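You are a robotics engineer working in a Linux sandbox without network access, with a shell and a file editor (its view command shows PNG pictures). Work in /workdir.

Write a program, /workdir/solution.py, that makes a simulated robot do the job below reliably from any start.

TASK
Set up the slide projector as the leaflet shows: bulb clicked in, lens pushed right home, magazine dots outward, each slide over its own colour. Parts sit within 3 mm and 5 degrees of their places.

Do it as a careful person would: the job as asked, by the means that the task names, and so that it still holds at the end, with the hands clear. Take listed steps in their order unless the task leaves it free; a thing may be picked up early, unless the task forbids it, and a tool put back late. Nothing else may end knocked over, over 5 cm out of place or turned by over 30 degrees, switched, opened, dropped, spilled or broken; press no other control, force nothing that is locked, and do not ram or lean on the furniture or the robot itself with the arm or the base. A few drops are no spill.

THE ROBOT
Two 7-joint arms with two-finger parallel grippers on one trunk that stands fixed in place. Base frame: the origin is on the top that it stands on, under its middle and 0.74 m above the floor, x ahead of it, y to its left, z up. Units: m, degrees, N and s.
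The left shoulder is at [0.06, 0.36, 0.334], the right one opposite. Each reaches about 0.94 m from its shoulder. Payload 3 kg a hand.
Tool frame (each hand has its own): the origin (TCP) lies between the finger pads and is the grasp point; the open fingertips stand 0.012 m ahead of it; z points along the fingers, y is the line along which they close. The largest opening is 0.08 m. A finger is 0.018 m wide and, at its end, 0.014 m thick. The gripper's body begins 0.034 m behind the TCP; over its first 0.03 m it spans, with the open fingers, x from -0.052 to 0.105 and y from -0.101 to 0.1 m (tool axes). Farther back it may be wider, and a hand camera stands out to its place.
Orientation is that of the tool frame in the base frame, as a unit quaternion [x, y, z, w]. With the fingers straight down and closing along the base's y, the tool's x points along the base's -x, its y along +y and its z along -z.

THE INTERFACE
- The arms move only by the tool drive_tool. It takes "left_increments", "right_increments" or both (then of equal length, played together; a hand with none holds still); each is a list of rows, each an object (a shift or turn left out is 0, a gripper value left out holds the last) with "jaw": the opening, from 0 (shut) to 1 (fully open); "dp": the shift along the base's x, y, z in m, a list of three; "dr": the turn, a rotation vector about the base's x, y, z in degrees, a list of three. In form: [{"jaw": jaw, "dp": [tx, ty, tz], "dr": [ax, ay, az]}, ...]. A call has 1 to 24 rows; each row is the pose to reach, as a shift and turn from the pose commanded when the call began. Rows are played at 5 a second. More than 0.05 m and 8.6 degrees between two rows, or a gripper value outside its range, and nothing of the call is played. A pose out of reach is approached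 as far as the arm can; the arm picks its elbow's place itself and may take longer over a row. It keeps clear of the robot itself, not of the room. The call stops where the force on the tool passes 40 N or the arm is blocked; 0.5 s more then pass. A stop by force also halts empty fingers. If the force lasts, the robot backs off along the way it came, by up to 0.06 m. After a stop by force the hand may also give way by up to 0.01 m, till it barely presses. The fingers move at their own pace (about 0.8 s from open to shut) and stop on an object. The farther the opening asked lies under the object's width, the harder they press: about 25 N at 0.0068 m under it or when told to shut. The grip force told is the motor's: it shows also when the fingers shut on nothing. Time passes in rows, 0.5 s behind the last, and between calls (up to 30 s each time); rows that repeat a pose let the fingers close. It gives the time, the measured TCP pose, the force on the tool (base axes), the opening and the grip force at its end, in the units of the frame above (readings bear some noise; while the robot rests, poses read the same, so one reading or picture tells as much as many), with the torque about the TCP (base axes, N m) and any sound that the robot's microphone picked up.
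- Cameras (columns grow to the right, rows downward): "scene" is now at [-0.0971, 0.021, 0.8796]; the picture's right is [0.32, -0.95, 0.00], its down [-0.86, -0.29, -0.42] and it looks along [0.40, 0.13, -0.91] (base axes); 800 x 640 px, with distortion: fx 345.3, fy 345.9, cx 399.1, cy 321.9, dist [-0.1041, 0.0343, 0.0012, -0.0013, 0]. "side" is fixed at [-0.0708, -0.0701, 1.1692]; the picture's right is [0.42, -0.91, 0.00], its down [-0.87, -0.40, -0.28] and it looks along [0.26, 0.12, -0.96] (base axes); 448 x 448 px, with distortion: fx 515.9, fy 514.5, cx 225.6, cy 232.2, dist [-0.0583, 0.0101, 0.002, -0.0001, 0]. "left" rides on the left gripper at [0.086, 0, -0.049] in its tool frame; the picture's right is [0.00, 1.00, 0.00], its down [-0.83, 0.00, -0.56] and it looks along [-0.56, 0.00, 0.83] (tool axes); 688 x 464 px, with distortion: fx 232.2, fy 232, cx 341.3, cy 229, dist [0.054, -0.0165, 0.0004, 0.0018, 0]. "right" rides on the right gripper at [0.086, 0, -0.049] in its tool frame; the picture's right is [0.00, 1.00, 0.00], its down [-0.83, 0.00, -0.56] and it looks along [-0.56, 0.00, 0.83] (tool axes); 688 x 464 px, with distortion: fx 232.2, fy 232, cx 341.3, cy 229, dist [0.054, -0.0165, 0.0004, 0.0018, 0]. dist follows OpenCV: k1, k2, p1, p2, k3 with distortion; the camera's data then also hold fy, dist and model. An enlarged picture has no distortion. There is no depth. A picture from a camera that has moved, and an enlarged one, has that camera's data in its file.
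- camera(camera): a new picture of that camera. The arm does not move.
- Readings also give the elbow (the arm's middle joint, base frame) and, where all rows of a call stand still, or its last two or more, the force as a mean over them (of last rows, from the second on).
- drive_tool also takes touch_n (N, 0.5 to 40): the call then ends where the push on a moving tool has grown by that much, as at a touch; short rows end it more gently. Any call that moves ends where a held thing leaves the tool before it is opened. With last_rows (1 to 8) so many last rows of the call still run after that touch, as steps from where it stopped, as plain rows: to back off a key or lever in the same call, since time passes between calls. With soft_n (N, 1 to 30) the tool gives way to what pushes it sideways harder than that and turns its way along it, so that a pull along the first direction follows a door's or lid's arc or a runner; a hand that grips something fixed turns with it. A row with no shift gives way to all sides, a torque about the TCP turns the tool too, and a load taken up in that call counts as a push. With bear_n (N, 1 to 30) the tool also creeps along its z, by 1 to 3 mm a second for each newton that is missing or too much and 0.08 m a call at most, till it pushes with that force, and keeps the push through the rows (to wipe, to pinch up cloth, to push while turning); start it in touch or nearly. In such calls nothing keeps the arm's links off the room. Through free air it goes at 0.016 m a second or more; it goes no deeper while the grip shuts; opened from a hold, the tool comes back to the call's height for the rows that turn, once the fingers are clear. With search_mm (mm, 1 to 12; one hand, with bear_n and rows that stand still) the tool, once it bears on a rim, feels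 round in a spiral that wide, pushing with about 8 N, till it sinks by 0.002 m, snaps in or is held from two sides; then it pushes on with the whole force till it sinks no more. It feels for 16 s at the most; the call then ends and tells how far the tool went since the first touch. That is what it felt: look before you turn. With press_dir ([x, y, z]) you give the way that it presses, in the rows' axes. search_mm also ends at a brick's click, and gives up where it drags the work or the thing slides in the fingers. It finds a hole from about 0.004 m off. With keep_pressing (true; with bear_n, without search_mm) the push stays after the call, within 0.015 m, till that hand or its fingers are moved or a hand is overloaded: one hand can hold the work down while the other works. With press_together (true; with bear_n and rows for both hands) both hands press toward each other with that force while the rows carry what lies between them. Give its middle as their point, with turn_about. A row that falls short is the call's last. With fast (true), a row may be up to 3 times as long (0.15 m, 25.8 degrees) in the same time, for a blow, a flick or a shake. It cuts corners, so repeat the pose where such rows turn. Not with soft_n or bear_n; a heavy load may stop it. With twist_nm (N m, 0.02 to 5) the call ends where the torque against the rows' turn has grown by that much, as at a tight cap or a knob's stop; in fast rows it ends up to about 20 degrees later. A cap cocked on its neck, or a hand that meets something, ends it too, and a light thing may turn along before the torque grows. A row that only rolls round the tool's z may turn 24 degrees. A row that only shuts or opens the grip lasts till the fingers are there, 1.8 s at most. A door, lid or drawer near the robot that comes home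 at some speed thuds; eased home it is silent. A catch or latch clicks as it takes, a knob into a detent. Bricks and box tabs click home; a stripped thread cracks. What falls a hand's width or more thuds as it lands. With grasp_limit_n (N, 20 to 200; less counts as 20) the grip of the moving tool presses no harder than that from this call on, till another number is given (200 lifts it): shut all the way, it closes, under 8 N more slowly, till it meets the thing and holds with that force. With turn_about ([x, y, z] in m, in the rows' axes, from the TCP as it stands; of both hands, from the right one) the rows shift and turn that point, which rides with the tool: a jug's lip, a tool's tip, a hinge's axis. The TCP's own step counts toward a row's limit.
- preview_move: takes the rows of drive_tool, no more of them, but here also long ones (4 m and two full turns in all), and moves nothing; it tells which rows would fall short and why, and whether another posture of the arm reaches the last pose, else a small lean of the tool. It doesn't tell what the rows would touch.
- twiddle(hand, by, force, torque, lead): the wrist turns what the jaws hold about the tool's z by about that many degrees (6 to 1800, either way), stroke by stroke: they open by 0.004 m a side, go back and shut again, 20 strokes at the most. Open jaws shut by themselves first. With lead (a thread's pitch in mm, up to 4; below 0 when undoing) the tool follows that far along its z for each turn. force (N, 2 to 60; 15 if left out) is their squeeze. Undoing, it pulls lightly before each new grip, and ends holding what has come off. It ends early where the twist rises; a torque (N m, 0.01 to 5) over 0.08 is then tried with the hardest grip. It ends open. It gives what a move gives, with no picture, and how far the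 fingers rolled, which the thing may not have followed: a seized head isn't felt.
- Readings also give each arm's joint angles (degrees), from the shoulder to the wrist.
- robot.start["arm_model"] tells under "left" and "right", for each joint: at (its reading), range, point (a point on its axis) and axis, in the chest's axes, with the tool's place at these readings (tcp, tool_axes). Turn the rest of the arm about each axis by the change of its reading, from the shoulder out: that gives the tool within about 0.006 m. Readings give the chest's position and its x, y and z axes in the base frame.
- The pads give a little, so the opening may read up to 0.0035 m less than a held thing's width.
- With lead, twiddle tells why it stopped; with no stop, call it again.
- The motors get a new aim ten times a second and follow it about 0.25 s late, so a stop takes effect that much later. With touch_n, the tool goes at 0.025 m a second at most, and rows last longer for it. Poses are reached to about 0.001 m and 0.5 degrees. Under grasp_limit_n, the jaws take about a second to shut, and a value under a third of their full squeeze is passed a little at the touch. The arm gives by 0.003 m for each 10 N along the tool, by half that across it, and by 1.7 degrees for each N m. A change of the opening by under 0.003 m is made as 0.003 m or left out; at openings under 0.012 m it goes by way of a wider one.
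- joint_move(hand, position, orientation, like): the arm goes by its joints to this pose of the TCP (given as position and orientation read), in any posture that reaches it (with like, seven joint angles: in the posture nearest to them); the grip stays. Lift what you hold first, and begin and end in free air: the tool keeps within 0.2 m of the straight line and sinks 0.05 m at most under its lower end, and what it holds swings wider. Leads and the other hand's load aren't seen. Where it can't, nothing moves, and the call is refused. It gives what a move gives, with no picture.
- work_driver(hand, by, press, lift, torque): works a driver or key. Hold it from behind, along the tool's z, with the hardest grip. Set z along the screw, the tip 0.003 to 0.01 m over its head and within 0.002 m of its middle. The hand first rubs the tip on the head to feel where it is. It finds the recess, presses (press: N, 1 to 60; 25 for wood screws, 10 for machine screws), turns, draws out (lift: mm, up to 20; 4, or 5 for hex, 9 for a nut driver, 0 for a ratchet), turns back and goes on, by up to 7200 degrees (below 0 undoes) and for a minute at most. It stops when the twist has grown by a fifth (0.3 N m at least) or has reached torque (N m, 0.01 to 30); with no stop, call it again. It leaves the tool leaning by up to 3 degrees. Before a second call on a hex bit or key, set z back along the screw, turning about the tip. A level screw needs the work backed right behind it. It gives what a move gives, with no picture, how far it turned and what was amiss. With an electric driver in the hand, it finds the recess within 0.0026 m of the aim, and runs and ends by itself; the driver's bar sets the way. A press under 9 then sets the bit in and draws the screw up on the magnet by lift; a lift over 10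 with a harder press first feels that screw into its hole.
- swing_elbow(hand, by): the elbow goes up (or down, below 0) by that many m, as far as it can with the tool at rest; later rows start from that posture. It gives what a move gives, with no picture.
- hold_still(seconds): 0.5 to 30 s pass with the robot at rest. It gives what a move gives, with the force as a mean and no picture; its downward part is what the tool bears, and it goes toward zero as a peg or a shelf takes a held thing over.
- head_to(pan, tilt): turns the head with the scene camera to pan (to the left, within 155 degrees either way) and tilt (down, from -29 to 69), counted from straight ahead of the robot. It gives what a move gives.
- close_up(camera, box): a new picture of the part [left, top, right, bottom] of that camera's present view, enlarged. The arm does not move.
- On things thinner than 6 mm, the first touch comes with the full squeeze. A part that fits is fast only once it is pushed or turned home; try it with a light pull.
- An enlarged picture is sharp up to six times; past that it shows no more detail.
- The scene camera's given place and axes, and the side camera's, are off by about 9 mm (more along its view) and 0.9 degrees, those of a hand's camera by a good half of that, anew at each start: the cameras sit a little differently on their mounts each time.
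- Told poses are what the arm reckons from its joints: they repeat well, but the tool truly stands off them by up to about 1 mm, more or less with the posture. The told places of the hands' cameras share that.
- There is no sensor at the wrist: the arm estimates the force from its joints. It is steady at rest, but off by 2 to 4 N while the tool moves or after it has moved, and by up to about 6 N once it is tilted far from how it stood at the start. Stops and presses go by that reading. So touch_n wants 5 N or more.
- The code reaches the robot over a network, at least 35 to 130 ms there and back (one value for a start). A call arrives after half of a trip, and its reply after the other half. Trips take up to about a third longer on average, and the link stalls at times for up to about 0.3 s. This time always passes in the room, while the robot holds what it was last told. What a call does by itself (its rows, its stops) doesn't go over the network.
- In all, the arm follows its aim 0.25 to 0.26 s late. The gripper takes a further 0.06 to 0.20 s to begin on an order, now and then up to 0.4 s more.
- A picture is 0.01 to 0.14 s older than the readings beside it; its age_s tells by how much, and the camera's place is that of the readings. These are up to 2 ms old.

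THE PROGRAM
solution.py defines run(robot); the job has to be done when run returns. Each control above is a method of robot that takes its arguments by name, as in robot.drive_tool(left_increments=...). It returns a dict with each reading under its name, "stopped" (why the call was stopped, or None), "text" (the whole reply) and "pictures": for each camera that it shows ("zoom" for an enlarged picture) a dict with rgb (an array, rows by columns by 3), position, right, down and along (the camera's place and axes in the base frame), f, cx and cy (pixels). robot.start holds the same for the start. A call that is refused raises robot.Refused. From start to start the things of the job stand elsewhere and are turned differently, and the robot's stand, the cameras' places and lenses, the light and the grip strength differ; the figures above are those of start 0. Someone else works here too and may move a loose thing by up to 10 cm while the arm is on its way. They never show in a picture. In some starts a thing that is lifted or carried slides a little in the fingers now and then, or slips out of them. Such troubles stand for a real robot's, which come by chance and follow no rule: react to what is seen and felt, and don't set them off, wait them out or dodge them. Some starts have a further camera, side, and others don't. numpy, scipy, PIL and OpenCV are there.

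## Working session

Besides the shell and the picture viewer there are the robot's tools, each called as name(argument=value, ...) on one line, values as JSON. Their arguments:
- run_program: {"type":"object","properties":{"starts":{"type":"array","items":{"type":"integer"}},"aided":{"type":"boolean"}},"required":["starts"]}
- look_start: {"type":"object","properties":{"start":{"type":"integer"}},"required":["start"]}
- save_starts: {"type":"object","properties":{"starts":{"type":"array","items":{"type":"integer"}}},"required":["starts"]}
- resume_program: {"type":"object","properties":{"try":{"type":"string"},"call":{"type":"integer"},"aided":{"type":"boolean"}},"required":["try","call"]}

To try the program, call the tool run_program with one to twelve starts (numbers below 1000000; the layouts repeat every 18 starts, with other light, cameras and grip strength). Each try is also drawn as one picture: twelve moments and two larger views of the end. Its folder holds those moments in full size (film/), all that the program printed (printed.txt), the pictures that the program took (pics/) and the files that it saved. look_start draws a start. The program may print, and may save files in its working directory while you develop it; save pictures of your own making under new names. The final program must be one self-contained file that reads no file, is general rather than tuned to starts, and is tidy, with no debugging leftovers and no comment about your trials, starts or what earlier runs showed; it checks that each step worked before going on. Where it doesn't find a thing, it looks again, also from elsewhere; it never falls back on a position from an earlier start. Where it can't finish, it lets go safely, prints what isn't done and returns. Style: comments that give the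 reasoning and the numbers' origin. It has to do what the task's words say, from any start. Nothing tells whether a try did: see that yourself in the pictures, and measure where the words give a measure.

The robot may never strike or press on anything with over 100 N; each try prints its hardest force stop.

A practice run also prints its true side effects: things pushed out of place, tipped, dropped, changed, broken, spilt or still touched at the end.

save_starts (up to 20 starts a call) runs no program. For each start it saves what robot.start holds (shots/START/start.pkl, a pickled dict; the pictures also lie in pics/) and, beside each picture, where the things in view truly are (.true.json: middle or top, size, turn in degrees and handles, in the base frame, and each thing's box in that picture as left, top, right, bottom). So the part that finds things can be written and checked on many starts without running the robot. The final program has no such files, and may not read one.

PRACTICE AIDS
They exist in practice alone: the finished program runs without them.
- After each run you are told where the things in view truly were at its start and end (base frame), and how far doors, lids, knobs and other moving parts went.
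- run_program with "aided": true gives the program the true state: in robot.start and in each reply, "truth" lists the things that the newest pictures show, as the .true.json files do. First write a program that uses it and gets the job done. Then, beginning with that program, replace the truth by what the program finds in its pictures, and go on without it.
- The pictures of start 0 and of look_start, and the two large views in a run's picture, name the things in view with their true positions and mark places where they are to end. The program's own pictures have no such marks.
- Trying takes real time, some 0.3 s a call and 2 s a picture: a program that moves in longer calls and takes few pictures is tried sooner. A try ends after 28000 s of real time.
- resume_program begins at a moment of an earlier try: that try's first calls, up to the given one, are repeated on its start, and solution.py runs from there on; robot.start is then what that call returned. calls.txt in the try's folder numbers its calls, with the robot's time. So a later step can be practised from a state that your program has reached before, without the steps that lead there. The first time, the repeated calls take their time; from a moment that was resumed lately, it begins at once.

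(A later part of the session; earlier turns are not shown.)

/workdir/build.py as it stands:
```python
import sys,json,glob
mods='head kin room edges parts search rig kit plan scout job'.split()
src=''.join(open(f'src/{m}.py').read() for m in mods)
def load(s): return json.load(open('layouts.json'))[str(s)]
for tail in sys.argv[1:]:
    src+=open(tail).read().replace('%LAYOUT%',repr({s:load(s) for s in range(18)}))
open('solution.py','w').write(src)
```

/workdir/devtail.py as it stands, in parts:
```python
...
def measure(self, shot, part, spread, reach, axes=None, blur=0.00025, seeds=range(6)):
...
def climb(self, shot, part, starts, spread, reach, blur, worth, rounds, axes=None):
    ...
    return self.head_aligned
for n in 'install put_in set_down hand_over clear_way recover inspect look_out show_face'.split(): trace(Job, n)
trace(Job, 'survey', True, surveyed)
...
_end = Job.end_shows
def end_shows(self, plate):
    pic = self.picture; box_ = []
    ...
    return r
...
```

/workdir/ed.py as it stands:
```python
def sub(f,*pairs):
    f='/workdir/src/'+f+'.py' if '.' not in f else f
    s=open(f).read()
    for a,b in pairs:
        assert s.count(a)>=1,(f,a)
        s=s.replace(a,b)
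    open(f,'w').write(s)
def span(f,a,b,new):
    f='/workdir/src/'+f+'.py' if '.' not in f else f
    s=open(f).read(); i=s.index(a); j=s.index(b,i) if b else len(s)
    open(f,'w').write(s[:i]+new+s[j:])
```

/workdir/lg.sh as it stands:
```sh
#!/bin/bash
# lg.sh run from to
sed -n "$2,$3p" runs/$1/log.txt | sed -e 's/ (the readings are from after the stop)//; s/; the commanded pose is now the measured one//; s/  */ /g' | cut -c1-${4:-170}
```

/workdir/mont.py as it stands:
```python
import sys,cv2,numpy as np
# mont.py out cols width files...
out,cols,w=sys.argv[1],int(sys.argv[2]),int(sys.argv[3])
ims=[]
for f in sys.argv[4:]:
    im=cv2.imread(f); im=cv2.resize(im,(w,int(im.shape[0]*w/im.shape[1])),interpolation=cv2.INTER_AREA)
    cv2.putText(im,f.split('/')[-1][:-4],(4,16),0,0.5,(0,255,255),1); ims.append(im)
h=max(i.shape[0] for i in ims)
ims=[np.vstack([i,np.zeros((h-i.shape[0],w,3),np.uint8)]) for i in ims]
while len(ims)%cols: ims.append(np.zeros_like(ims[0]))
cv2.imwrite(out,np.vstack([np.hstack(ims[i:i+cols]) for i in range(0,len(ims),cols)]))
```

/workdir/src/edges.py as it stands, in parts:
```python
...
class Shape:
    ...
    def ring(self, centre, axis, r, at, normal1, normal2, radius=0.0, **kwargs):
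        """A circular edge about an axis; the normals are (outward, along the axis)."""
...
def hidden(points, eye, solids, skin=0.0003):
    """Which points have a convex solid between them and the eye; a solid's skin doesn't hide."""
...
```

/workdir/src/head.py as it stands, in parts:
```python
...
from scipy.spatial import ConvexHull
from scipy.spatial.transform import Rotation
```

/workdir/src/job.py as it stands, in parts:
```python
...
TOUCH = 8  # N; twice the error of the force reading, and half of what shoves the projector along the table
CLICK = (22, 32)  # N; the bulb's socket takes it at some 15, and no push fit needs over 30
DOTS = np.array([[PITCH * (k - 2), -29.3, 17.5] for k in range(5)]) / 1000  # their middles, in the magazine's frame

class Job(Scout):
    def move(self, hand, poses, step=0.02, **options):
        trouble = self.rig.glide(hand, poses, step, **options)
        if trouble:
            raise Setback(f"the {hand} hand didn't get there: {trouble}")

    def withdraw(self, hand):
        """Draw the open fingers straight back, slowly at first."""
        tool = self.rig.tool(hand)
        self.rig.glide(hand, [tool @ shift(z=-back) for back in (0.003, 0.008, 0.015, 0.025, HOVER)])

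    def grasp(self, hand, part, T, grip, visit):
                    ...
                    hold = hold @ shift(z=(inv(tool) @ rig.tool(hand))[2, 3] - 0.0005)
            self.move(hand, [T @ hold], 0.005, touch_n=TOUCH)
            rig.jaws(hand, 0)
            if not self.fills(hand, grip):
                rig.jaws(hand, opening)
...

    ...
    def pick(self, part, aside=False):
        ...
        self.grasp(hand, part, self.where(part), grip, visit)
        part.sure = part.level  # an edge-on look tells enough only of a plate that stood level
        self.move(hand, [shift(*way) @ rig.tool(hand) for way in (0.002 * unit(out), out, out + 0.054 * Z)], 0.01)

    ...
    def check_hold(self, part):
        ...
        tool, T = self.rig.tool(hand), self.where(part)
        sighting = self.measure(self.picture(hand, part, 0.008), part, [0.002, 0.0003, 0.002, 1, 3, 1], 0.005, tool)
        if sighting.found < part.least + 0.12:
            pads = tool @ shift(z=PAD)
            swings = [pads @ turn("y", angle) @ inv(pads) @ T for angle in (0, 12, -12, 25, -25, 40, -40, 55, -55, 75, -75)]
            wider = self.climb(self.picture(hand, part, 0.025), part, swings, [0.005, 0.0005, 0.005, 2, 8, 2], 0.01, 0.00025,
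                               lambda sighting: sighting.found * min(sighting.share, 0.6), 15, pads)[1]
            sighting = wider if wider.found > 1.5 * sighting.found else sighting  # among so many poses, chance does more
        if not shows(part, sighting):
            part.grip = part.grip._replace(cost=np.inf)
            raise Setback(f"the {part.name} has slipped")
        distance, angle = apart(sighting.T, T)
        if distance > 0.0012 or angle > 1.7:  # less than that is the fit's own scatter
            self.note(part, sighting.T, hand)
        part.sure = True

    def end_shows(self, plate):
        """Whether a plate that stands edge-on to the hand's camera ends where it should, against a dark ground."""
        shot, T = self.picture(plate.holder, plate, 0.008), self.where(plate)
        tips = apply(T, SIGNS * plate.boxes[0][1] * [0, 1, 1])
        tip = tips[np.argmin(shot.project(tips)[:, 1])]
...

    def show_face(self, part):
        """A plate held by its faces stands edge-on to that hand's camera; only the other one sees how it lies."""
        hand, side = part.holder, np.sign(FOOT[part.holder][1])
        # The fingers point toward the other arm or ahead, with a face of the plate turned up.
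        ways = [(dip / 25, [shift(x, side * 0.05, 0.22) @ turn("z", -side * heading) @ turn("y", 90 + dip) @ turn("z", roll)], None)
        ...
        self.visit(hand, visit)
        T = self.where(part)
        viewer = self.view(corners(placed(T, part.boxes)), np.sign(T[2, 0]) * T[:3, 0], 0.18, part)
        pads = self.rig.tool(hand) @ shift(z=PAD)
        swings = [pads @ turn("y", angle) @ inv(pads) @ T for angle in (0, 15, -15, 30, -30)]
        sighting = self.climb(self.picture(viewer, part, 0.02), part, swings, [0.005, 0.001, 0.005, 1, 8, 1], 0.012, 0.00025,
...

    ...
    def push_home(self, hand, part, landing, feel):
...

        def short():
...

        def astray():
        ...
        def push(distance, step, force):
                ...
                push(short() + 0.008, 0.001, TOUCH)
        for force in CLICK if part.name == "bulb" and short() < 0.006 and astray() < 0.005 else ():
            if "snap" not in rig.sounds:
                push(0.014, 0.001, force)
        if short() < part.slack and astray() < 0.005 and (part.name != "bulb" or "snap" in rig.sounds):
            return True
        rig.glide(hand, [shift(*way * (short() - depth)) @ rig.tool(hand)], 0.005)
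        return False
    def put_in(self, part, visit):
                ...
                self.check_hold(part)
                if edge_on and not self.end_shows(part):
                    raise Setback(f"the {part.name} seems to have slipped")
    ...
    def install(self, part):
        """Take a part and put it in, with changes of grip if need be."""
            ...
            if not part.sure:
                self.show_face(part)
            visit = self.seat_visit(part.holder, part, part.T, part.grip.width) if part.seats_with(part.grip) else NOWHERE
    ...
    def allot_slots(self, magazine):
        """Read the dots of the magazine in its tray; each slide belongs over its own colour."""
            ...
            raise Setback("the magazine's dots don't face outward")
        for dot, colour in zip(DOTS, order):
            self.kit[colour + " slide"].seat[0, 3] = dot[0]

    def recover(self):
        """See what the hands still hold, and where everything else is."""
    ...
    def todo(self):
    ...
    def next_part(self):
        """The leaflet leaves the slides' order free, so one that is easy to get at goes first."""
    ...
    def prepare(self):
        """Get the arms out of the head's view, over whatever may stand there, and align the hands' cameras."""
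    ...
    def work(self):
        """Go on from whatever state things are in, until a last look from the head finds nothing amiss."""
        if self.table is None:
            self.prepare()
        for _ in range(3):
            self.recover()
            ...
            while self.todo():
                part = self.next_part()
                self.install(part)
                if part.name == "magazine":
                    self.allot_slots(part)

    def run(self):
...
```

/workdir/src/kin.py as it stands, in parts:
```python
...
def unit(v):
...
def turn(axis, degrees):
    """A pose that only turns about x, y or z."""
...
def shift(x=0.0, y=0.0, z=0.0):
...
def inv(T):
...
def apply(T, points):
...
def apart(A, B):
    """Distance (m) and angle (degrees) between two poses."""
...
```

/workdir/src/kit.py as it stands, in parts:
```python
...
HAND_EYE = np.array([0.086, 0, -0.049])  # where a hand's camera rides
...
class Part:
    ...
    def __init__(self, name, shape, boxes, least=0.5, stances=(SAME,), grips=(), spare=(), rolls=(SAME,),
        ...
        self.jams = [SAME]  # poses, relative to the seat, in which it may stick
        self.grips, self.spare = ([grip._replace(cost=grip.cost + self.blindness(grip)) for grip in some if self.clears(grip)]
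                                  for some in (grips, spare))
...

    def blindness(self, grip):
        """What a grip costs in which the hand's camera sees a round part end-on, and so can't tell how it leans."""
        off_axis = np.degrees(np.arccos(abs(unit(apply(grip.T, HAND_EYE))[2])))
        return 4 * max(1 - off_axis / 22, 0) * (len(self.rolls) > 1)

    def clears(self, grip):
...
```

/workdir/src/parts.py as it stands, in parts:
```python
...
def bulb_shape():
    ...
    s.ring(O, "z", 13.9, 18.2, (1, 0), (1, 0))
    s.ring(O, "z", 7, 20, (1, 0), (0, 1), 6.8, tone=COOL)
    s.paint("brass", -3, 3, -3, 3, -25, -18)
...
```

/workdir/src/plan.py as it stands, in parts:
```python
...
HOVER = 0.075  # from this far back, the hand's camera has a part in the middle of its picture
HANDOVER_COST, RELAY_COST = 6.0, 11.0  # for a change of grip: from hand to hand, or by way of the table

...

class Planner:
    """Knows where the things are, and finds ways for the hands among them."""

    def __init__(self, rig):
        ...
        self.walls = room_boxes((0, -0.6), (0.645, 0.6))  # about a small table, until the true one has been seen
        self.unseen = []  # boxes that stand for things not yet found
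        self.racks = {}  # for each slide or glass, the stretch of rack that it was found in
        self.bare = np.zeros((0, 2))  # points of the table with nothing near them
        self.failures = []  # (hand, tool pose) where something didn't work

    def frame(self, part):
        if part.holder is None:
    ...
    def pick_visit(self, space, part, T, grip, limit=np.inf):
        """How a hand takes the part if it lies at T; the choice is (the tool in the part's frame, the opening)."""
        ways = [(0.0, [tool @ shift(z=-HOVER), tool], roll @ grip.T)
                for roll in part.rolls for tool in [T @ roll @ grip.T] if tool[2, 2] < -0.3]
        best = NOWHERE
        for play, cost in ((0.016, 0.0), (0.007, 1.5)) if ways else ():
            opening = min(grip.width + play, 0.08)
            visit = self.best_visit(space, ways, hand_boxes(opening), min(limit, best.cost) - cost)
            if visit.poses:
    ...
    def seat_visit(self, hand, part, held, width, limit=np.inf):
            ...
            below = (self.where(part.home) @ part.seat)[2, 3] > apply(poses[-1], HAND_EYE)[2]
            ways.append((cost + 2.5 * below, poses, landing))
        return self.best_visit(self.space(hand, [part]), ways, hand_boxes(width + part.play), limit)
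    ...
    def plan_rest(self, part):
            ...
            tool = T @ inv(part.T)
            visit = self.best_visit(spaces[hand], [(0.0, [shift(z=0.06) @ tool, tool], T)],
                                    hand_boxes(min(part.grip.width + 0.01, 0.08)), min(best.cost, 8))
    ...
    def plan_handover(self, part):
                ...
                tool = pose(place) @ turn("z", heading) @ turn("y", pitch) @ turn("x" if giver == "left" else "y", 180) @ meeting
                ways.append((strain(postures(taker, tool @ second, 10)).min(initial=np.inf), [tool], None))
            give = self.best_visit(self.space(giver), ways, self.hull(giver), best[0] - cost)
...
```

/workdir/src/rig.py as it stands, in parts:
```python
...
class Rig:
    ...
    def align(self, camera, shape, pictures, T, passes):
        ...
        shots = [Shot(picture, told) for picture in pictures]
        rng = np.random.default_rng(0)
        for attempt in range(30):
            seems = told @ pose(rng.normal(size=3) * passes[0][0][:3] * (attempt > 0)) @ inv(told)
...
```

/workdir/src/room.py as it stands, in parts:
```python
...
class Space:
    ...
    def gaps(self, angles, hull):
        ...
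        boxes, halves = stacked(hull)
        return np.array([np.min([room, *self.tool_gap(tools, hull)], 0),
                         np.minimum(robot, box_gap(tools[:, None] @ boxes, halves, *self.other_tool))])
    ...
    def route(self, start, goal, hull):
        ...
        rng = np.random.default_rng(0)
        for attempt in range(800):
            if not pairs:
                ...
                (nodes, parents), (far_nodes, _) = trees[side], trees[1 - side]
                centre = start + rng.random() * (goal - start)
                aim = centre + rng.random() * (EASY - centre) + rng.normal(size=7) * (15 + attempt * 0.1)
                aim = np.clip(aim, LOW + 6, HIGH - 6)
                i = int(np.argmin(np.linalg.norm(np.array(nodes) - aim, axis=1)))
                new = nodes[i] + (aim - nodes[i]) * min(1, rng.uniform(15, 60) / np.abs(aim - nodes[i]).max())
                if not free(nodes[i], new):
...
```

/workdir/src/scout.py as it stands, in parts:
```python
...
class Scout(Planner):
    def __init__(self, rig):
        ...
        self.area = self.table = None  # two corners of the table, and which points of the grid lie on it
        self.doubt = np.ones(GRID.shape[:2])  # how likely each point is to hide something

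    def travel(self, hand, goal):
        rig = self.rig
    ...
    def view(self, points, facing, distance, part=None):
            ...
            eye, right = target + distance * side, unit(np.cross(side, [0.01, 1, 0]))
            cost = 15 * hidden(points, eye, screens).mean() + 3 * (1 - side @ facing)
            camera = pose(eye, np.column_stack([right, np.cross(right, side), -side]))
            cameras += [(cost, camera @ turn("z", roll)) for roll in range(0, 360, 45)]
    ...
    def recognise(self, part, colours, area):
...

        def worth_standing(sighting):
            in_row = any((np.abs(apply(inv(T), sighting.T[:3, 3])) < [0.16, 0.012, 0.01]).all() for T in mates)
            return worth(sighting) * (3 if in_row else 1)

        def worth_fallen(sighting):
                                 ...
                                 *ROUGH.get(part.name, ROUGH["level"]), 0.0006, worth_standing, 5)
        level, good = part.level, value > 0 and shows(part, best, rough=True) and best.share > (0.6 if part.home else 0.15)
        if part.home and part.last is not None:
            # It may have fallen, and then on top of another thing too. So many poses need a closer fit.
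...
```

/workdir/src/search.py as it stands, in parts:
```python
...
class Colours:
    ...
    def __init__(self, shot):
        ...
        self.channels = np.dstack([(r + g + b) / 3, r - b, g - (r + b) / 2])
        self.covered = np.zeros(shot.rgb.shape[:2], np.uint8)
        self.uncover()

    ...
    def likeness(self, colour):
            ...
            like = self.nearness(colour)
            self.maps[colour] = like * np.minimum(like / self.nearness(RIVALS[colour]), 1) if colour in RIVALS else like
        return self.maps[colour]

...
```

View /workdir/v/a.png

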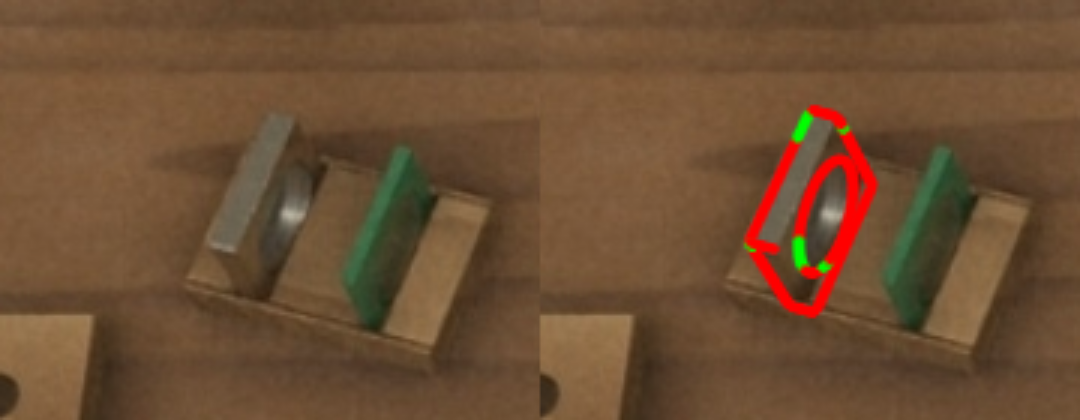

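```bash
cd /workdir; cp -r src src_v2; python3 - <<'E'
from ed import *
# --- bulb seen end-on
sub('parts',("""    s.ring(O, "z", 7, 20, (1, 0), (0, 1), 6.8, tone=COOL)""","""    s.ring(O, "z", 7, 20, (1, 0), (0, 1), 6.8, tone=np.add(COOL, DARK))"""))
sub('kit',("""    def blindness(self, grip):
        \"\"\"What a grip costs in which the hand's camera sees a round part end-on, and so can't tell how it leans.\"\"\"
        off_axis = np.degrees(np.arccos(abs(unit(apply(grip.T, HAND_EYE))[2])))
        return 4 * max(1 - off_axis / 22, 0) * (len(self.rolls) > 1)
""","""    def blindness(self, hold):
        \"\"\"From 0 to 1, how nearly end-on the hand's camera sees a round part in this hold; it then can't tell how it leans.\"\"\"
        off_axis = np.degrees(np.arccos(abs(unit(apply(hold, HAND_EYE))[2])))
        return max(1 - off_axis / 22, 0) * (len(self.rolls) > 1)
"""),("grip.cost + self.blindness(grip))","grip.cost + 4 * self.blindness(grip.T))"))
span('job',"        sighting = self.measure(self.picture(hand, part, 0.008), part, [0.002, 0.0003","    def end_shows",'''        sighting = self.measure(self.picture(hand, part, 0.008), part, [0.002, 0.0003, 0.002, 1, 3, 1], 0.005, tool)
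        if part.blindness(inv(part.T)):
            part.sure &= shows(part, sighting) and apart(sighting.T, T)[0] < 0.002
            return
        if sighting.found < part.least + 0.12:
            pads = tool @ shift(z=PAD)
            swings = [pads @ turn("y", angle) @ inv(pads) @ T for angle in (0, 12, -12, 25, -25, 40, -40, 55, -55, 75, -75)]
            wider = self.climb(self.picture(hand, part, 0.025), part, swings, [0.005, 0.0005, 0.005, 2, 8, 2], 0.01, 0.00025,
                               lambda sighting: sighting.found * min(sighting.share, 0.6), 15, pads)[1]
            sighting = wider if wider.found > 1.5 * sighting.found else sighting  # among so many poses, chance does more
        if not shows(part, sighting):
            part.grip = part.grip._replace(cost=np.inf)
            raise Setback(f"the {part.name} has slipped")
        distance, angle = apart(sighting.T, T)
        if distance > 0.0012 or angle > 1.7:  # less than that is the fit's own scatter
            self.note(part, sighting.T, hand)
        part.sure = not part.blindness(inv(part.T))

''')
sub('job',("""    def show_face(self, part):
        \"\"\"A plate held by its faces stands edge-on to that hand's camera; only the other one sees how it lies.\"\"\"""",
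"""    def show_side(self, part):
        \"\"\"Where a part stands edge-on or end-on to its holder's camera, only the other one sees how it lies.\"\"\""""),
("with a face of the plate turned up.","one above the other."),
("""        T = self.where(part)
        viewer = self.view(corners(placed(T, part.boxes)), np.sign(T[2, 0]) * T[:3, 0], 0.18, part)
        pads = self.rig.tool(hand) @ shift(z=PAD)
""","""        T, pads = self.where(part), self.rig.tool(hand) @ shift(z=PAD)
        viewer = self.view(corners(placed(T, part.boxes)), np.sign(pads[2, 1]) * pads[:3, 1], 0.18, part)
"""),
("self.show_face(part)","self.show_side(part)"),
("if edge_on and not self.end_shows(part):","if not part.sure or edge_on and not self.end_shows(part):"),
("        part.sure = part.level  # an edge-on look tells enough only of a plate that stood level\n",
 "        part.sure = part.level or not isinstance(part, Plate)  # an edge-on look tells enough only of a plate that stood level\n"),
# --- withdrawing
("""        \"\"\"Draw the open fingers straight back, slowly at first.\"\"\"
        tool = self.rig.tool(hand)
        self.rig.glide(hand, [tool @ shift(z=-back) for back in (0.003, 0.008, 0.015, 0.025, HOVER)])
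""","""        \"\"\"Draw the open fingers straight back, slowly at first; where the arm can't follow that, lift them off.\"\"\"
        rig, tool = self.rig, self.rig.tool(hand)
        rig.glide(hand, [tool @ shift(z=-back) for back in (0.003, 0.008, 0.015, 0.025, HOVER)])
        if apart(rig.tool(hand), tool)[0] < CLEAR - 0.01:
            rig.glide(hand, [shift(z=up) @ rig.tool(hand) for up in (0.005, 0.015, CLEAR)], 0.01, touch_n=TOUCH)
"""),
# --- snags
("""            self.move(hand, [T @ hold], 0.005, touch_n=TOUCH)
            rig.jaws(hand, 0)
""","""            if rig.glide(hand, [T @ hold], 0.005, touch_n=TOUCH):
                self.snags.append(T @ hold)
                raise Setback(f"something is in the way of the fingers at the {part.name}")
            rig.jaws(hand, 0)
"""),
# --- slots
("""        for dot, colour in zip(DOTS, order):
            self.kit[colour + " slide"].seat[0, 3] = dot[0]
""","""        for dot, colour in zip(DOTS, order):
            self.kit[colour + " slide"].seat[0, 3] = dot[0]
        self.allotted = True
"""),
("""                part = self.next_part()
                self.install(part)
                if part.name == "magazine":
                    self.allot_slots(part)
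""","""                if magazine in self.todo():
                    self.allotted = False
                if self.todo()[0].home is magazine and not self.allotted:
                    self.allot_slots(magazine)
                self.install(self.next_part())
"""),
("""        if self.table is None:
            self.prepare()
""","""        magazine = self.kit["magazine"]
        if self.table is None:
            self.prepare()
"""),
("""class Job(Scout):
""","""class Job(Scout):
    allotted = False  # whether the dots of the magazine in its tray have been read

"""))
sub('plan',("HANDOVER_COST, RELAY_COST = 6.0","CLEAR = 0.05  # from this far back, the open fingers are clear of what they held\nHANDOVER_COST, RELAY_COST = 6.0"),
("""class Planner:
""","""def and_off(poses):
    \"\"\"A way to where the hand lets go, with the room that it then needs to draw back.\"\"\"
    return [*poses, poses[-1] @ shift(z=-CLEAR), poses[-1]]


class Planner:
"""),
("ways.append((cost + 2.5 * below, poses, landing))","ways.append((cost + 2.5 * below, and_off(poses), landing))"),
("[(0.0, [shift(z=0.06) @ tool, tool], T)]","[(0.0, and_off([shift(z=0.06) @ tool, tool]), T)]"),
(".min(initial=np.inf), [tool], None))",".min(initial=np.inf), and_off([tool]), None))"),
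("""        self.failures = []  # (hand, tool pose) where something didn't work
""","""        self.failures = []  # (hand, tool pose) where something didn't work
        self.snags = []  # tool poses on the way to which a finger met something
"""),
("""        ways = [(0.0, [tool @ shift(z=-HOVER), tool], roll @ grip.T)
                for roll in part.rolls for tool in [T @ roll @ grip.T] if tool[2, 2] < -0.3]
        best = NOWHERE
        for play, cost in ((0.016, 0.0), (0.007, 1.5)) if ways else ():
            opening = min(grip.width + play, 0.08)
""","""        def snags(tool):
            return sum(apart(tool, snag)[0] < 0.012 and abs(tool[:3, 1] @ snag[:3, 1]) > 0.9 for snag in self.snags)

        tools = [T @ roll @ grip.T for roll in part.rolls if (T @ roll @ grip.T)[2, 2] < -0.3]
        best = NOWHERE
        # Where a finger has met something, a narrow opening may still get by.
        for play, cost, dread in ((0.016, 0.0, 12), (0.007, 1.5, 5)):
            opening = min(grip.width + play, 0.08)
            ways = [(dread * snags(tool), [tool @ shift(z=-HOVER), tool], inv(T) @ tool) for tool in tools]
"""))
# --- routes
sub('room',("""        return np.array([np.min([room, *self.tool_gap(tools, hull)], 0),""",
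"""        fence = np.minimum(tools[:, 0, 3] + 0.12, 0.78 - tools[:, 2, 3])  # behind the table and up by the head, nothing has been seen
        return np.array([np.min([room, fence, *self.tool_gap(tools, hull)], 0),"""),
("""        rng = np.random.default_rng(0)
        for attempt in range(800):""","""        for attempt in range(800):"""),
("centre = start + rng.random()","centre = start + CHANCE.random()"),
("aim = centre + rng.random() * (EASY - centre) + rng.normal(size=7)","aim = centre + CHANCE.random() * (EASY - centre) + CHANCE.normal(size=7)"),
("min(1, rng.uniform(15, 60)","min(1, CHANCE.uniform(15, 60)"))
sub('head',("from scipy.spatial.transform import Rotation\n","from scipy.spatial.transform import Rotation\n\nCHANCE = np.random.default_rng(0)  # for searches that are to go another way when they are repeated\n"))
# --- recognising
sub('search',("""            self.maps[colour] = like * np.minimum(like / self.nearness(RIVALS[colour]), 1) if colour in RIVALS else like
""","""            if colour in RIVALS:
                like = like * np.minimum(like / self.nearness(RIVALS[colour]), 1)
            self.maps[colour] = np.maximum(like, self.glare) if colour in ("grey", "steel") else like
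"""),
("""        self.covered = np.zeros(shot.rgb.shape[:2], np.uint8)
""","""        self.glare = np.float32(0.8) * (shot.rgb.min(-1) > 245)  # metal may mirror the lamp
        self.covered = np.zeros(shot.rgb.shape[:2], np.uint8)
"""))
sub('scout',("""        def worth_standing(sighting):
            in_row = any((np.abs(apply(inv(T), sighting.T[:3, 3])) < [0.16, 0.012, 0.01]).all() for T in mates)
            return worth(sighting) * (3 if in_row else 1)
""","""        def in_row(sighting):
            return any((np.abs(apply(inv(T), sighting.T[:3, 3])) < [0.16, 0.012, 0.01]).all() for T in mates)

        def worth_standing(sighting):
            return worth(sighting) * (3 if in_row(sighting) else 1)
"""),
("""        level, good = part.level, value > 0 and shows(part, best, rough=True) and best.share > (0.6 if part.home else 0.15)
""","""        # Standing in line with its mates makes up for faint edges, such as those of the condenser, which mirrors the wood.
        level, good = part.level, value > 0 and best.share > (0.6 if part.home else 0.15) and shows(
            part, best._replace(found=best.found + 0.06 * in_row(best)), rough=True)
"""),
("""            cost = 15 * hidden(points, eye, screens).mean() + 3 * (1 - side @ facing)
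""","""            # After looks that were in vain, other sides get their chance.
            cost = 15 * hidden(points, eye, screens).mean() + 3 * (1 - side @ facing) + CHANCE.uniform(0, min(self.misses / 2, 2))
"""),
("""  # how likely each point is to hide something
""","""  # how likely each point is to hide something
        self.misses = 0  # the looks in a row that were in vain
"""),
("""            part.sure = True
        return shows(part, sighting)
""","""            part.sure = True
        self.misses = 0 if shows(part, sighting) else self.misses + 1
        return shows(part, sighting)
"""),
("""            self.unseen = []
        self.search(shot)
""","""            self.unseen = []
        self.search(shot)
        self.misses = self.misses + 1 if part.T is None else 0
"""))
E
sed -i 's/show_face/show_side/' devtail.py; python3 build.py devtail.py; N=1 OMP_NUM_THREADS=1 timeout 550 python3 t_plan.py 13 14 17 2>&1 | tail -40
```

```text
== 13 proj [0.258, -0.123] 89.0
  bulb         right g86s w57 pick 5.5 tot 20.5 (1.2s) => rest [0.31 0.35] c 11.2 (3.2s) right g6 w28 pick 1.7 tot 8.6 (0.5s) seat 3.0
== 14 proj [0.287, 0.065] 178.0
  bulb         right g74s w25 pick 5.1 tot 21.4 (1.3s) => rest [ 0.55 -0.58] c 11.2 (4.4s) right g6 w28 pick 1.3 tot 9.1 (0.5s) seat 4.0
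== 17 proj [0.3, 0.009] 175.0
  bulb         left  g17 w28 pick 10.6 tot 16.1 (0.8s) seat 1.6
```

```bash
cd /workdir; python3 - <<'E'
from ed import *
sub('kit',("4 * self.blindness(grip.T)","2.5 * self.blindness(grip.T)"))
sub('job',("""        for force in CLICK if part.name == "bulb" and short() < 0.006 and astray() < 0.005 else ():
            if "snap" not in rig.sounds:
                push(0.014, 0.001, force)
        if short() < part.slack and astray() < 0.005 and (part.name != "bulb" or "snap" in rig.sounds):
            return True
""","""        for force in CLICK if part.name == "bulb" and short() < 0.009 and astray() < 0.005 else ():  # its base is 11 mm long
            if "snap" not in rig.sounds:
                push(0.014, 0.001, force)
        if astray() < 0.005 and ("snap" in rig.sounds if part.name == "bulb" else short() < part.slack):
            return True
"""))
E
python3 build.py devtail.py
```

```text
(no output)
```

run_program(starts=[13,14,17,0,1,3], aided=true)

```text
start 13: the program ran to its end; ended at 956 s after 652 calls; force stops 0; side effects: none; picture: runs/031_start13/film.png
truly, at the start (base frame, m): slide projector middle [0.258, -0.123, 0.059], turned 89.0 degrees; condenser lens middle [0.246, 0.115, 0.03], turned -109.0 degrees; heat filter middle [0.232, 0.074, 0.03], turned -109.0 degrees; lamp house cover middle [0.4, 0.178, 0.048], turned -105.0 degrees; projection lens middle [0.424, -0.145, 0.023], turned -112.0 degrees; slide magazine middle [0.487, -0.519, 0.014], turned -129.0 degrees; red slide middle [0.338, -0.412, 0.029], turned -67.0 degrees; white slide middle [0.296, -0.312, 0.029], turned -67.0 degrees; blue slide middle [0.352, -0.445, 0.029], turned -67.0 degrees; yellow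 slide middle [0.31, -0.346, 0.029], turned -67.0 degrees; green slide middle [0.324, -0.379, 0.029], turned -67.0 degrees; projector bulb middle [0.062, 0.238, 0.014], turned 115.0 degrees; leaflet middle [0.638, -0.074, 0.133], turned -85.0 degrees; slide rack middle [0.324, -0.379, 0.009], turned -67.0 degrees; lens cradle middle [0.425, -0.325, 0.008], turned -90.0 degrees; glass rack middle [0.239, 0.095, 0.01], turned -109.0 degrees
truly, at the end (base frame, m): slide projector middle [0.254, -0.124, 0.059], turned 91.0 degrees; condenser lens middle [0.212, -0.179, 0.084], turned 90.0 degrees; heat filter middle [0.212, -0.143, 0.084], turned 90.0 degrees; lamp house cover middle [0.213, -0.179, 0.098], turned -89.0 degrees; projection lens middle [0.211, -0.05, 0.083], turned 91.0 degrees; slide magazine middle [0.308, -0.124, 0.064], turned 90.0 degrees; red slide middle [0.308, -0.168, 0.079], turned -90.0 degrees; white slide middle [0.308, -0.145, 0.079], turned 90.0 degrees; blue slide middle [0.309, -0.123, 0.079], turned -90.0 degrees; yellow slide middle [0.308, -0.102, 0.079], turned 91.0 degrees; green slide middle [0.308, -0.079, 0.079], turned 90.0 degrees; projector bulb middle [0.213, -0.218, 0.088], turned 27.0 degrees; slide rack middle [0.324, -0.379, 0.009], turned -67.0 degrees
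Setback: the bulb seems to have slipped.
Setback: the bulb seems to have slipped.
Setback: the bulb seems to have slipped.
Setback: the bulb seems to have slipped.
Setback: the lens doesn't go in.
Setback: the white slide seems to have slipped.
The projector is set up.

start 14: the program ran to its end; ended at 176 s after 104 calls; force stops 0; side effects: projector lamp is still touched; picture: runs/031_start14/film.png
truly, at the start (base frame, m): slide projector middle [0.287, 0.065, 0.059], turned 178.0 degrees; condenser lens middle [0.228, 0.265, 0.03], turned -81.0 degrees; heat filter middle [0.235, 0.221, 0.03], turned -81.0 degrees; lamp house cover middle [0.401, 0.257, 0.048], turned 100.0 degrees; projection lens middle [0.415, -0.106, 0.023], turned 92.0 degrees; slide magazine middle [0.448, -0.285, 0.014], turned 93.0 degrees; red slide middle [0.168, -0.253, 0.029], turned -112.0 degrees; white slide middle [0.208, -0.152, 0.029], turned -112.0 degrees; blue slide middle [0.154, -0.286, 0.029], turned -112.0 degrees; yellow slide middle [0.194, -0.186, 0.029], turned -112.0 degrees; green slide middle [0.181, -0.219, 0.029], turned -112.0 degrees; projector bulb middle [0.079, 0.241, 0.014], turned 179.0 degrees; leaflet middle [0.582, 0.014, 0.133], turned -93.0 degrees
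truly, at the end (base frame, m): slide projector middle [0.287, 0.065, 0.059], turned 178.0 degrees; condenser lens middle [0.228, 0.265, 0.03], turned -81.0 degrees; heat filter middle [0.235, 0.221, 0.03], turned -81.0 degrees; lamp house cover middle [0.401, 0.257, 0.048], turned 100.0 degrees; projection lens middle [0.415, -0.106, 0.023], turned 92.0 degrees; slide magazine middle [0.448, -0.285, 0.014], turned 93.0 degrees; red slide middle [0.168, -0.253, 0.029], turned -112.0 degrees; white slide middle [0.208, -0.152, 0.029], turned -112.0 degrees; blue slide middle [0.154, -0.286, 0.029], turned -112.0 degrees; yellow slide middle [0.194, -0.186, 0.029], turned -112.0 degrees; green slide middle [0.181, -0.219, 0.029], turned -112.0 degrees; projector bulb middle [0.387, -0.681, 0.311], turned 23.0 degrees
Setback: there is no room to set the bulb down.
Setback: there is no room to set the bulb down.
Setback: there is no room to set the bulb down.
Setback: there is no room to set the bulb down.
Setback: there is no room to set the bulb down.
Setback: there is no room to set the bulb down.
Setback: there is no room to set the bulb down.
Setback: there is no room to set the bulb down.
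Setback: there is no room to set the bulb down.
Setback: there is no room to set the bulb down.
Setback: there is no room to set the bulb down.
Setback: there is no room to set the bulb down.
Setback: there is no room to set the bulb down.
Not done: bulb, condenser, heat filter, cover, lens, magazine, red slide, white slide, blue slide, yellow slide, green slide.

start 17: the program ran to its end; ended at 920 s after 626 calls; force stops 0; side effects: none; picture: runs/031_start17/film.png
truly, at the start (base frame, m): slide projector middle [0.3, 0.009, 0.059], turned 175.0 degrees; condenser lens middle [0.322, 0.255, 0.03], turned -107.0 degrees; heat filter middle [0.309, 0.213, 0.03], turned -107.0 degrees; lamp house cover middle [0.502, 0.288, 0.048], turned -150.0 degrees; projection lens middle [0.369, -0.178, 0.023], turned -94.0 degrees; slide magazine middle [0.462, -0.397, 0.014], turned 171.0 degrees; red slide middle [0.224, -0.318, 0.029], turned -124.0 degrees; white slide middle [0.285, -0.229, 0.029], turned -124.0 degrees; blue slide middle [0.204, -0.348, 0.029], turned -124.0 degrees; yellow slide middle [0.264, -0.259, 0.029], turned -124.0 degrees; green slide middle [0.244, -0.289, 0.029], turned -124.0 degrees; projector bulb middle [0.079, 0.202, 0.014], turned 110.0 degrees; leaflet middle [0.598, -0.052, 0.133], turned -83.0 degrees; lens cradle middle [0.425, -0.225, 0.008], turned -90.0 degrees; glass rack middle [0.316, 0.234, 0.01], turned -107.0 degrees; slide rack middle [0.244, -0.289, 0.009], turned -124.0 degrees
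truly, at the end (base frame, m): slide projector middle [0.3, 0.009, 0.059], turned 175.0 degrees; condenser lens middle [0.35, -0.037, 0.084], turned 175.0 degrees; heat filter middle [0.314, -0.035, 0.084], turned 175.0 degrees; lamp house cover middle [0.352, -0.037, 0.098], turned 175.0 degrees; projection lens middle [0.222, -0.027, 0.083], turned 175.0 degrees; slide magazine middle [0.305, 0.063, 0.064], turned 175.0 degrees; red slide middle [0.348, 0.06, 0.079], turned 175.0 degrees; white slide middle [0.327, 0.061, 0.079], turned 175.0 degrees; blue slide middle [0.305, 0.064, 0.079], turned -5.0 degrees; yellow slide middle [0.283, 0.064, 0.079], turned 175.0 degrees; green slide middle [0.261, 0.067, 0.079], turned 175.0 degrees; projector bulb middle [0.389, -0.041, 0.088], turned 7.0 degrees
Setback: the left arm finds no way.
Setback: something is in the way of the fingers at the lens.
Setback: something is in the way of the fingers at the lens.
Setback: the right arm didn't get there: stopped (right hand): the held thing left the tool; the commanded pose is now the measured one.
Setback: the white slide seems to have slipped.
Setback: the left arm didn't get there: stopped (left hand): the held thing left the tool; the commanded pose is now the measured one.
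The projector is set up.

start 0: the program ran to its end; ended at 742 s after 479 calls; force stops 0; side effects: none; picture: runs/031_start0/film.png
truly, at the start (base frame, m): slide projector middle [0.215, 0.152, 0.059], turned -6.0 degrees; condenser lens middle [0.21, 0.4, 0.03], turned -82.0 degrees; heat filter middle [0.216, 0.356, 0.03], turned -82.0 degrees; lamp house cover middle [0.343, 0.424, 0.048], turned -12.0 degrees; projection lens middle [0.347, -0.053, 0.028], turned -145.0 degrees; slide magazine middle [0.382, -0.212, 0.014], turned 105.0 degrees; red slide middle [0.189, -0.155, 0.029], turned -62.0 degrees; white slide middle [0.138, -0.06, 0.029], turned -62.0 degrees; blue slide middle [0.206, -0.187, 0.029], turned -62.0 degrees; yellow slide middle [0.155, -0.092, 0.029], turned -62.0 degrees; green slide middle [0.172, -0.124, 0.029], turned -62.0 degrees; projector bulb middle [0.315, 0.535, 0.014], turned 85.0 degrees; glass rack middle [0.213, 0.378, 0.01], turned -82.0 degrees; lamp block middle [0.21, 0.495, 0.01], turned -90.0 degrees
truly, at the end (base frame, m): slide projector middle [0.215, 0.152, 0.059], turned -6.0 degrees; condenser lens middle [0.166, 0.2, 0.084], turned 174.0 degrees; heat filter middle [0.201, 0.197, 0.084], turned -6.0 degrees; lamp house cover middle [0.164, 0.2, 0.098], turned 174.0 degrees; projection lens middle [0.294, 0.186, 0.083], turned -6.0 degrees; slide magazine middle [0.209, 0.098, 0.064], turned -6.0 degrees; red slide middle [0.166, 0.102, 0.079], turned -6.0 degrees; white slide middle [0.188, 0.101, 0.079], turned -7.0 degrees; blue slide middle [0.21, 0.097, 0.079], turned -6.0 degrees; yellow slide middle [0.232, 0.096, 0.079], turned -6.0 degrees; green slide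 middle [0.253, 0.093, 0.079], turned -6.0 degrees; projector bulb middle [0.127, 0.204, 0.088], turned -58.0 degrees; lamp block middle [0.21, 0.495, 0.01], turned -90.0 degrees
The projector is set up.

start 1: the program ran to its end; ended at 663 s after 425 calls; force stops 0; side effects: none; picture: runs/031_start1/film.png
truly, at the start (base frame, m): slide projector middle [0.288, 0.007, 0.059], turned -74.0 degrees; condenser lens middle [0.256, 0.244, 0.03], turned -93.0 degrees; heat filter middle [0.254, 0.2, 0.03], turned -93.0 degrees; lamp house cover middle [0.367, 0.328, 0.048], turned -89.0 degrees; projection lens middle [0.357, -0.192, 0.023], turned 94.0 degrees; slide magazine middle [0.385, -0.448, 0.014], turned 116.0 degrees; red slide middle [0.262, -0.343, 0.029], turned -71.0 degrees; white slide middle [0.226, -0.242, 0.029], turned -71.0 degrees; blue slide middle [0.274, -0.377, 0.029], turned -71.0 degrees; yellow slide middle [0.238, -0.276, 0.029], turned -71.0 degrees; green slide middle [0.25, -0.31, 0.029], turned -71.0 degrees; projector bulb middle [0.176, 0.28, 0.014], turned 34.0 degrees; leaflet middle [0.588, -0.028, 0.133], turned -88.0 degrees; lens cradle middle [0.425, -0.225, 0.008], turned -90.0 degrees; slide rack middle [0.25, -0.31, 0.009], turned -71.0 degrees; glass rack middle [0.255, 0.222, 0.01], turned -93.0 degrees
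truly, at the end (base frame, m): slide projector middle [0.288, 0.007, 0.059], turned -74.0 degrees; condenser lens middle [0.256, 0.244, 0.03], turned -93.0 degrees; heat filter middle [0.254, 0.2, 0.03], turned -93.0 degrees; lamp house cover middle [0.367, 0.328, 0.048], turned -89.0 degrees; projection lens middle [0.357, -0.192, 0.023], turned 94.0 degrees; slide magazine middle [0.385, -0.448, 0.014], turned 116.0 degrees; red slide middle [0.262, -0.343, 0.029], turned -71.0 degrees; white slide middle [0.226, -0.242, 0.029], turned -71.0 degrees; blue slide middle [0.274, -0.377, 0.029], turned -71.0 degrees; yellow slide middle [0.238, -0.276, 0.029], turned -71.0 degrees; green slide middle [0.25, -0.31, 0.029], turned -71.0 degrees; projector bulb middle [0.635, -0.514, 0.014], turned 1.0 degrees
Setback: the bulb isn't where it was.
Setback: the bulb isn't to be seen.
Setback: the bulb seems to have slipped.
Setback: the bulb seems to have slipped.
Setback: the right arm would come too near the robot.
Setback: the bulb seems to have slipped.
Setback: the bulb seems to have slipped.
Setback: the left hand doesn't see the bulb.
Setback: the bulb seems to have slipped.
Setback: the bulb seems to have slipped.
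Setback: the right arm would come too near the robot.
Setback: the bulb seems to have slipped.
Setback: the bulb isn't where it was.
Not done: bulb, condenser, heat filter, cover, lens, magazine, red slide, white slide, blue slide, yellow slide, green slide.

start 3: the program ran to its end; ended at 744 s after 498 calls; force stops 0; side effects: none; picture: runs/031_start3/film.png
truly, at the start (base frame, m): slide projector middle [0.331, 0.11, 0.059], turned -107.0 degrees; condenser lens middle [0.188, 0.349, 0.03], turned -57.0 degrees; heat filter middle [0.211, 0.312, 0.03], turned -57.0 degrees; lamp house cover middle [0.44, 0.365, 0.048], turned 116.0 degrees; projection lens middle [0.363, -0.119, 0.028], turned 176.0 degrees; slide magazine middle [0.466, -0.329, 0.014], turned 71.0 degrees; red slide middle [0.209, -0.178, 0.029], turned -120.0 degrees; white slide middle [0.263, -0.084, 0.029], turned -120.0 degrees; blue slide middle [0.191, -0.209, 0.029], turned -120.0 degrees; yellow slide middle [0.245, -0.115, 0.029], turned -120.0 degrees; green slide middle [0.227, -0.147, 0.029], turned -120.0 degrees; projector bulb middle [0.336, 0.467, 0.014], turned -13.0 degrees; leaflet middle [0.641, 0.078, 0.133], turned -94.0 degrees; glass rack middle [0.2, 0.33, 0.01], turned -57.0 degrees; lamp block middle [0.271, 0.46, 0.01], turned -121.0 degrees
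truly, at the end (base frame, m): slide projector middle [0.331, 0.11, 0.059], turned -107.0 degrees; condenser lens middle [0.387, 0.15, 0.084], turned -107.0 degrees; heat filter middle [0.376, 0.115, 0.084], turned -107.0 degrees; lamp house cover middle [0.389, 0.15, 0.098], turned 73.0 degrees; projection lens middle [0.349, 0.026, 0.083], turned -107.0 degrees; slide magazine middle [0.279, 0.125, 0.064], turned -107.0 degrees; red slide middle [0.291, 0.168, 0.079], turned -107.0 degrees; white slide middle [0.285, 0.146, 0.079], turned -107.0 degrees; blue slide middle [0.279, 0.125, 0.079], turned -107.0 degrees; yellow slide middle [0.272, 0.104, 0.079], turned -107.0 degrees; green slide middle [0.265, 0.084, 0.079], turned -107.0 degrees; projector bulb middle [0.399, 0.187, 0.088], turned 33.0 degrees; lamp block middle [0.271, 0.46, 0.01], turned -121.0 degrees
Setback: the yellow slide seems to have slipped.
Setback: the red slide seems to have slipped.
The projector is set up.
```

```bash
cd /workdir; F='check_home\|overview\|survey t\|recover t\|survey ->\|unlike'; ./lg.sh 031_start1 5 400 150 | grep -v "$F" | sed -n 1,75p; echo ------; ./lg.sh 031_start14 5 30 150 | grep -v "$F"
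```

```text
== install bulb t 11 real 40
 inspect projector t 11 real 40
 f001_projector refine found 0.59 share 1.00 moved [ 1.4 0.8 -1. ] [ 0. -0.1 0.3] vs truth [ 1.5 0.1 -0.5]
 plan_pick -> bulb 18.5 right grip w25 c4.3 visit 3.1 [ 55. 40. 21. 100. 2. 46. -105.]
 f002_bulb refine found 0.69 share 1.00 moved [ 1.7 -0.6 0.6] [-0. -0. -0.5] vs truth [1.3 0.1 0.7]
 f003_cover refine found 0.00 share 0.00 moved [-0. 0. -0.3] [-0.3 0.3 0. ] vs truth [0.9 1.3 0. ]
 f004_heat_filter refine found 0.88 share 0.64 moved [-2.7 -2.2 0.5] [-0.1 -0. -0.5] vs truth [ 0.5 -0.3 0.5]
 f005_condenser refine found 0.86 share 0.62 moved [-2.6 -2.6 0.3] [-0. 0.1 2.2] vs truth [ 1. -0.3 0.2]
 grasp -> width 26.4
 f006_bulb check_hold found 0.73 share 0.92 moved [ 0.2 1. -0. ] [-1.3 0.2 0.9] vs truth [ 1.5 -0.3 0.7]
 set_down bulb t 54 real 63
 > drive_tool 74.4 stopped in row 9 (right hand): TOUCH
 f007_bulb refine found 0.37 share 1.00 moved [ 7.1 2.8 -1.6] [-0.1 -0. -0.5] vs truth [ 0.1 -0.2 -1.6]
Setback: the bulb isn't where it was.
 look_out bulb t 85 real 91
 look_out bulb t 95 real 95
 look_out bulb t 98 real 97
 look_out bulb t 101 real 99
 look_out bulb t 107 real 102
 look_out bulb t 112 real 105
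 look_out bulb t 124 real 112
 look_out bulb t 136 real 118
 look_out bulb t 150 real 123
 look_out bulb t 160 real 128
 look_out bulb t 171 real 133
 f008_bulb climb12 w0.002 found 0.55 share 0.13 moved [1.7 4.8 6.6] [ -0.2 -14.1 2.2] vs truth [-241.2 84. 6.6]
 look_out bulb t 180 real 138
Setback: the bulb isn't to be seen.
 f009_bulb climb5 w0.021 found 0.49 share 1.00 moved [-2.2 1.6 0.1] [0. 0. 2.7] vs truth [ 0.8 -0.9 0.1]
 f010_bulb climb12 w0.022 found 0.46 share 1.00 moved [-1.5 1.2 -1.2] [-2.6 7.9 2.6] vs truth [ 1.5 -1.3 -1.2]
== install bulb t 192 real 152
 inspect bulb t 192 real 152
 f011_bulb refine found 0.74 share 1.00 moved [-1.1 0.8 1.1] [ 0.2 0.1 -2.5] vs truth [-0.3 -0. 1.2]
 plan_pick -> bulb 7.9 right grip w28 c3.1 visit 1.7 [ -28. 41. 7. 94. 12. 66. -147.]
 f012_bulb refine found 0.79 share 1.00 moved [ 1. -0.9 -0.7] [ 0. 0. -0.1] vs truth [ 0.7 -0.9 0.5]
 grasp -> width 26.9
 f013_bulb check_hold found 0.67 share 1.00 moved [-1.4 0. 0.1] [ 0. -0.1 0.1] vs truth [-0.4 -0.3 0.7]
 put_in bulb visit 3.5 [ 60. 53. 16. 75. -31. 118. -13.] t 224 real 168
 f014_bulb check_hold found 0.67 share 1.00 moved [-2.1 0. 0.3] [ 0. -0.2 0. ] vs truth [ 0.9 -0.3 -0.9]
 f016_bulb check_hold found 0.70 share 1.00 moved [-2.3 0. 0.6] [ 0. -0.3 0. ] vs truth [ 0.2 0.4 -0.6]
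Setback: the bulb seems to have slipped.
== install bulb t 249 real 189
 f017_bulb check_hold found 0.76 share 1.00 moved [-1.5 0. 0.2] [ 0. -0.1 0. ] vs truth [ 0.1 -0.3 0.5]
 show_side bulb t 249 real 191
 > REFUSED joint_move joint_move was refused: it found no way there; nothing moved
 f018_bulb climb10 w0.450 found 0.59 share 0.76 moved [-2. 2.2 5. ] [-0.7 1. -1.9] vs truth [4.5 2.2 5.1]
 put_in bulb visit 2.7 [ 45. 52. 13. 75. 14. 113. 25.] t 265 real 203
 f019_bulb check_hold found 0.06 share 1.00 moved [ 0.5 -0. 0.9] [-0. -0.4 0. ] vs truth [ 3.9 -5.1 -1.1]
 f021_bulb check_hold found 0.04 share 1.00 moved [0.1 0. 0.2] [-0. -0.1 0. ] vs truth [ 4.6 -4.9 -1.5]
Setback: the bulb seems to have slipped.
== install bulb t 297 real 231
 f022_bulb check_hold found 0.06 share 1.00 moved [-0. -0. -0.1] [ 0. 0. -0.] vs truth [ 3.6 -5.4 0.2]
 show_side bulb t 297 real 233
 > REFUSED joint_move joint_move was refused: it found no way there; nothing moved
 f023_bulb climb10 w0.381 found 0.49 share 0.78 moved [-0.9 1.5 3.5] [-1.7 0.4 -1.3] vs truth [5.6 3.3 7.4]
 put_in bulb visit 5.0 [ 76. 36. 4. 104. -46. 94. -26.] t 315 real 248
Setback: the right arm would come too near the robot.
== install bulb t 335 real 267
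 f024_bulb check_hold found 0.09 share 0.96 moved [0.1 0. 0.6] [-0. -0.2 0. ] vs truth [ 5. -7.9 -0.8]
 show_side bulb t 335 real 269
 > REFUSED joint_move joint_move was refused: it found no way there; nothing moved
 f025_bulb climb10 w0.367 found 0.47 share 0.78 moved [0.4 1.7 3.1] [-0.3 0.4 -1.1] vs truth [6.7 4. 8.3]
 put_in bulb visit 5.0 [ 40. 49. 16. 82. 20. 106. 33.] t 352 real 280
 f026_bulb check_hold found 0.05 share 0.94 moved [0.4 0. 0.8] [-0. -0.3 0. ] vs truth [ 4.9 -9.4 -2.5]
 f028_bulb check_hold found 0.04 share 0.92 moved [-0.2 0. -0.2] [ 0. 0.1 -0. ] vs truth [ 6. -8.8 -3. ]
Setback: the bulb seems to have slipped.
== install bulb t 383 real 309
 f029_bulb check_hold found 0.06 share 0.90 moved [-0.5 0. -0.4] [ 0. 0.1 -0. ] vs truth [ 6.6 -8.7 0.5]
 show_side bulb t 383 real 311
 > REFUSED joint_move joint_move was refused: it found no way there; nothing moved
 f030_bulb climb10 w0.360 found 0.46 share 0.79 moved [0.2 1.6 3.1] [0.1 0.2 0.4] vs truth [7.2 4. 9. ]
 put_in bulb visit 5.1 [ 81. 16. -5. 139. -99. 56. -26.] t 400 real 325
 f031_bulb check_hold found 0.08 share 0.90 moved [ 0.3 -0. 0.5] [-0. -0.2 0. ] vs truth [-3. 11.2 -3.6]
 f033_bulb check_hold found 0.04 share 0.88 moved [ 0.1 -0. 0.3] [-0. -0.1 0. ] vs truth [-3.1 10.9 -3.8]
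Setback: the bulb seems to have slipped.
------
== install bulb t 11 real 40
 inspect projector t 11 real 40
 f001_projector refine found 0.65 share 1.00 moved [ 1. 0.1 -0.1] [-0. -0.1 -0. ] vs truth [ 0.8 -0.4 0.1]
 plan_pick -> bulb 21 right grip w25 c4.5 visit 5.5 [ 52. 29. 28. 131. -63. 8. 45.]
 f002_bulb refine found 0.76 share 1.00 moved [ 1.2 -1. 0.5] [-0.1 -0. -2.5] vs truth [-0.6 -0.3 0.5]
 grasp -> width 26.6
 f003_bulb check_hold found 0.25 share 1.00 moved [-1.7 0. -3.6] [ 0. -2.2 0.1] vs truth [ 0.7 2.7 11.7]
 show_side bulb t 50 real 60
 > REFUSED joint_move joint_move was refused: it found no way there; nothing moved
 f004_bulb climb10 w0.385 found 0.51 share 0.76 moved [-7.6 2.3 0.8] [ 4.1 52.8 1.3] vs truth [3.9 2.4 3.9]
 set_down bulb t 64 real 71
Setback: there is no room to set the bulb down.
== install bulb t 82 real 89
 f005_bulb check_hold found 0.17 share 0.84 moved [ 1.2 -0. 0.8] [0. 1.9 0.1] vs truth [ 2.4 -4.8 -2.3]
 f006_bulb climb15 w0.455 found 0.76 share 0.95 moved [ 3.5 2.8 -1.2] [ -1.1 1.6 -10.8] vs truth [-0.4 0.1 -0.1]
 set_down bulb t 82 real 94
Setback: there is no room to set the bulb down.
```

```bash
cd /workdir/runs; python3 ../mont.py ../v/a.png 4 400 031_start1/f007_bulb.jpg 031_start1/f014_bulb.jpg 031_start1/f018_bulb.jpg 031_start1/f023_bulb.jpg 031_start14/f002_bulb.jpg 031_start14/f003_bulb.jpg 031_start14/f004_bulb.jpg 031_start14/f006_bulb.jpg 031_start1/f011_bulb.jpg 031_start1/f012_bulb.jpg 031_start1/f013_bulb.jpg 031_start1/f002_bulb.jpg
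```

```text
(no output)
```

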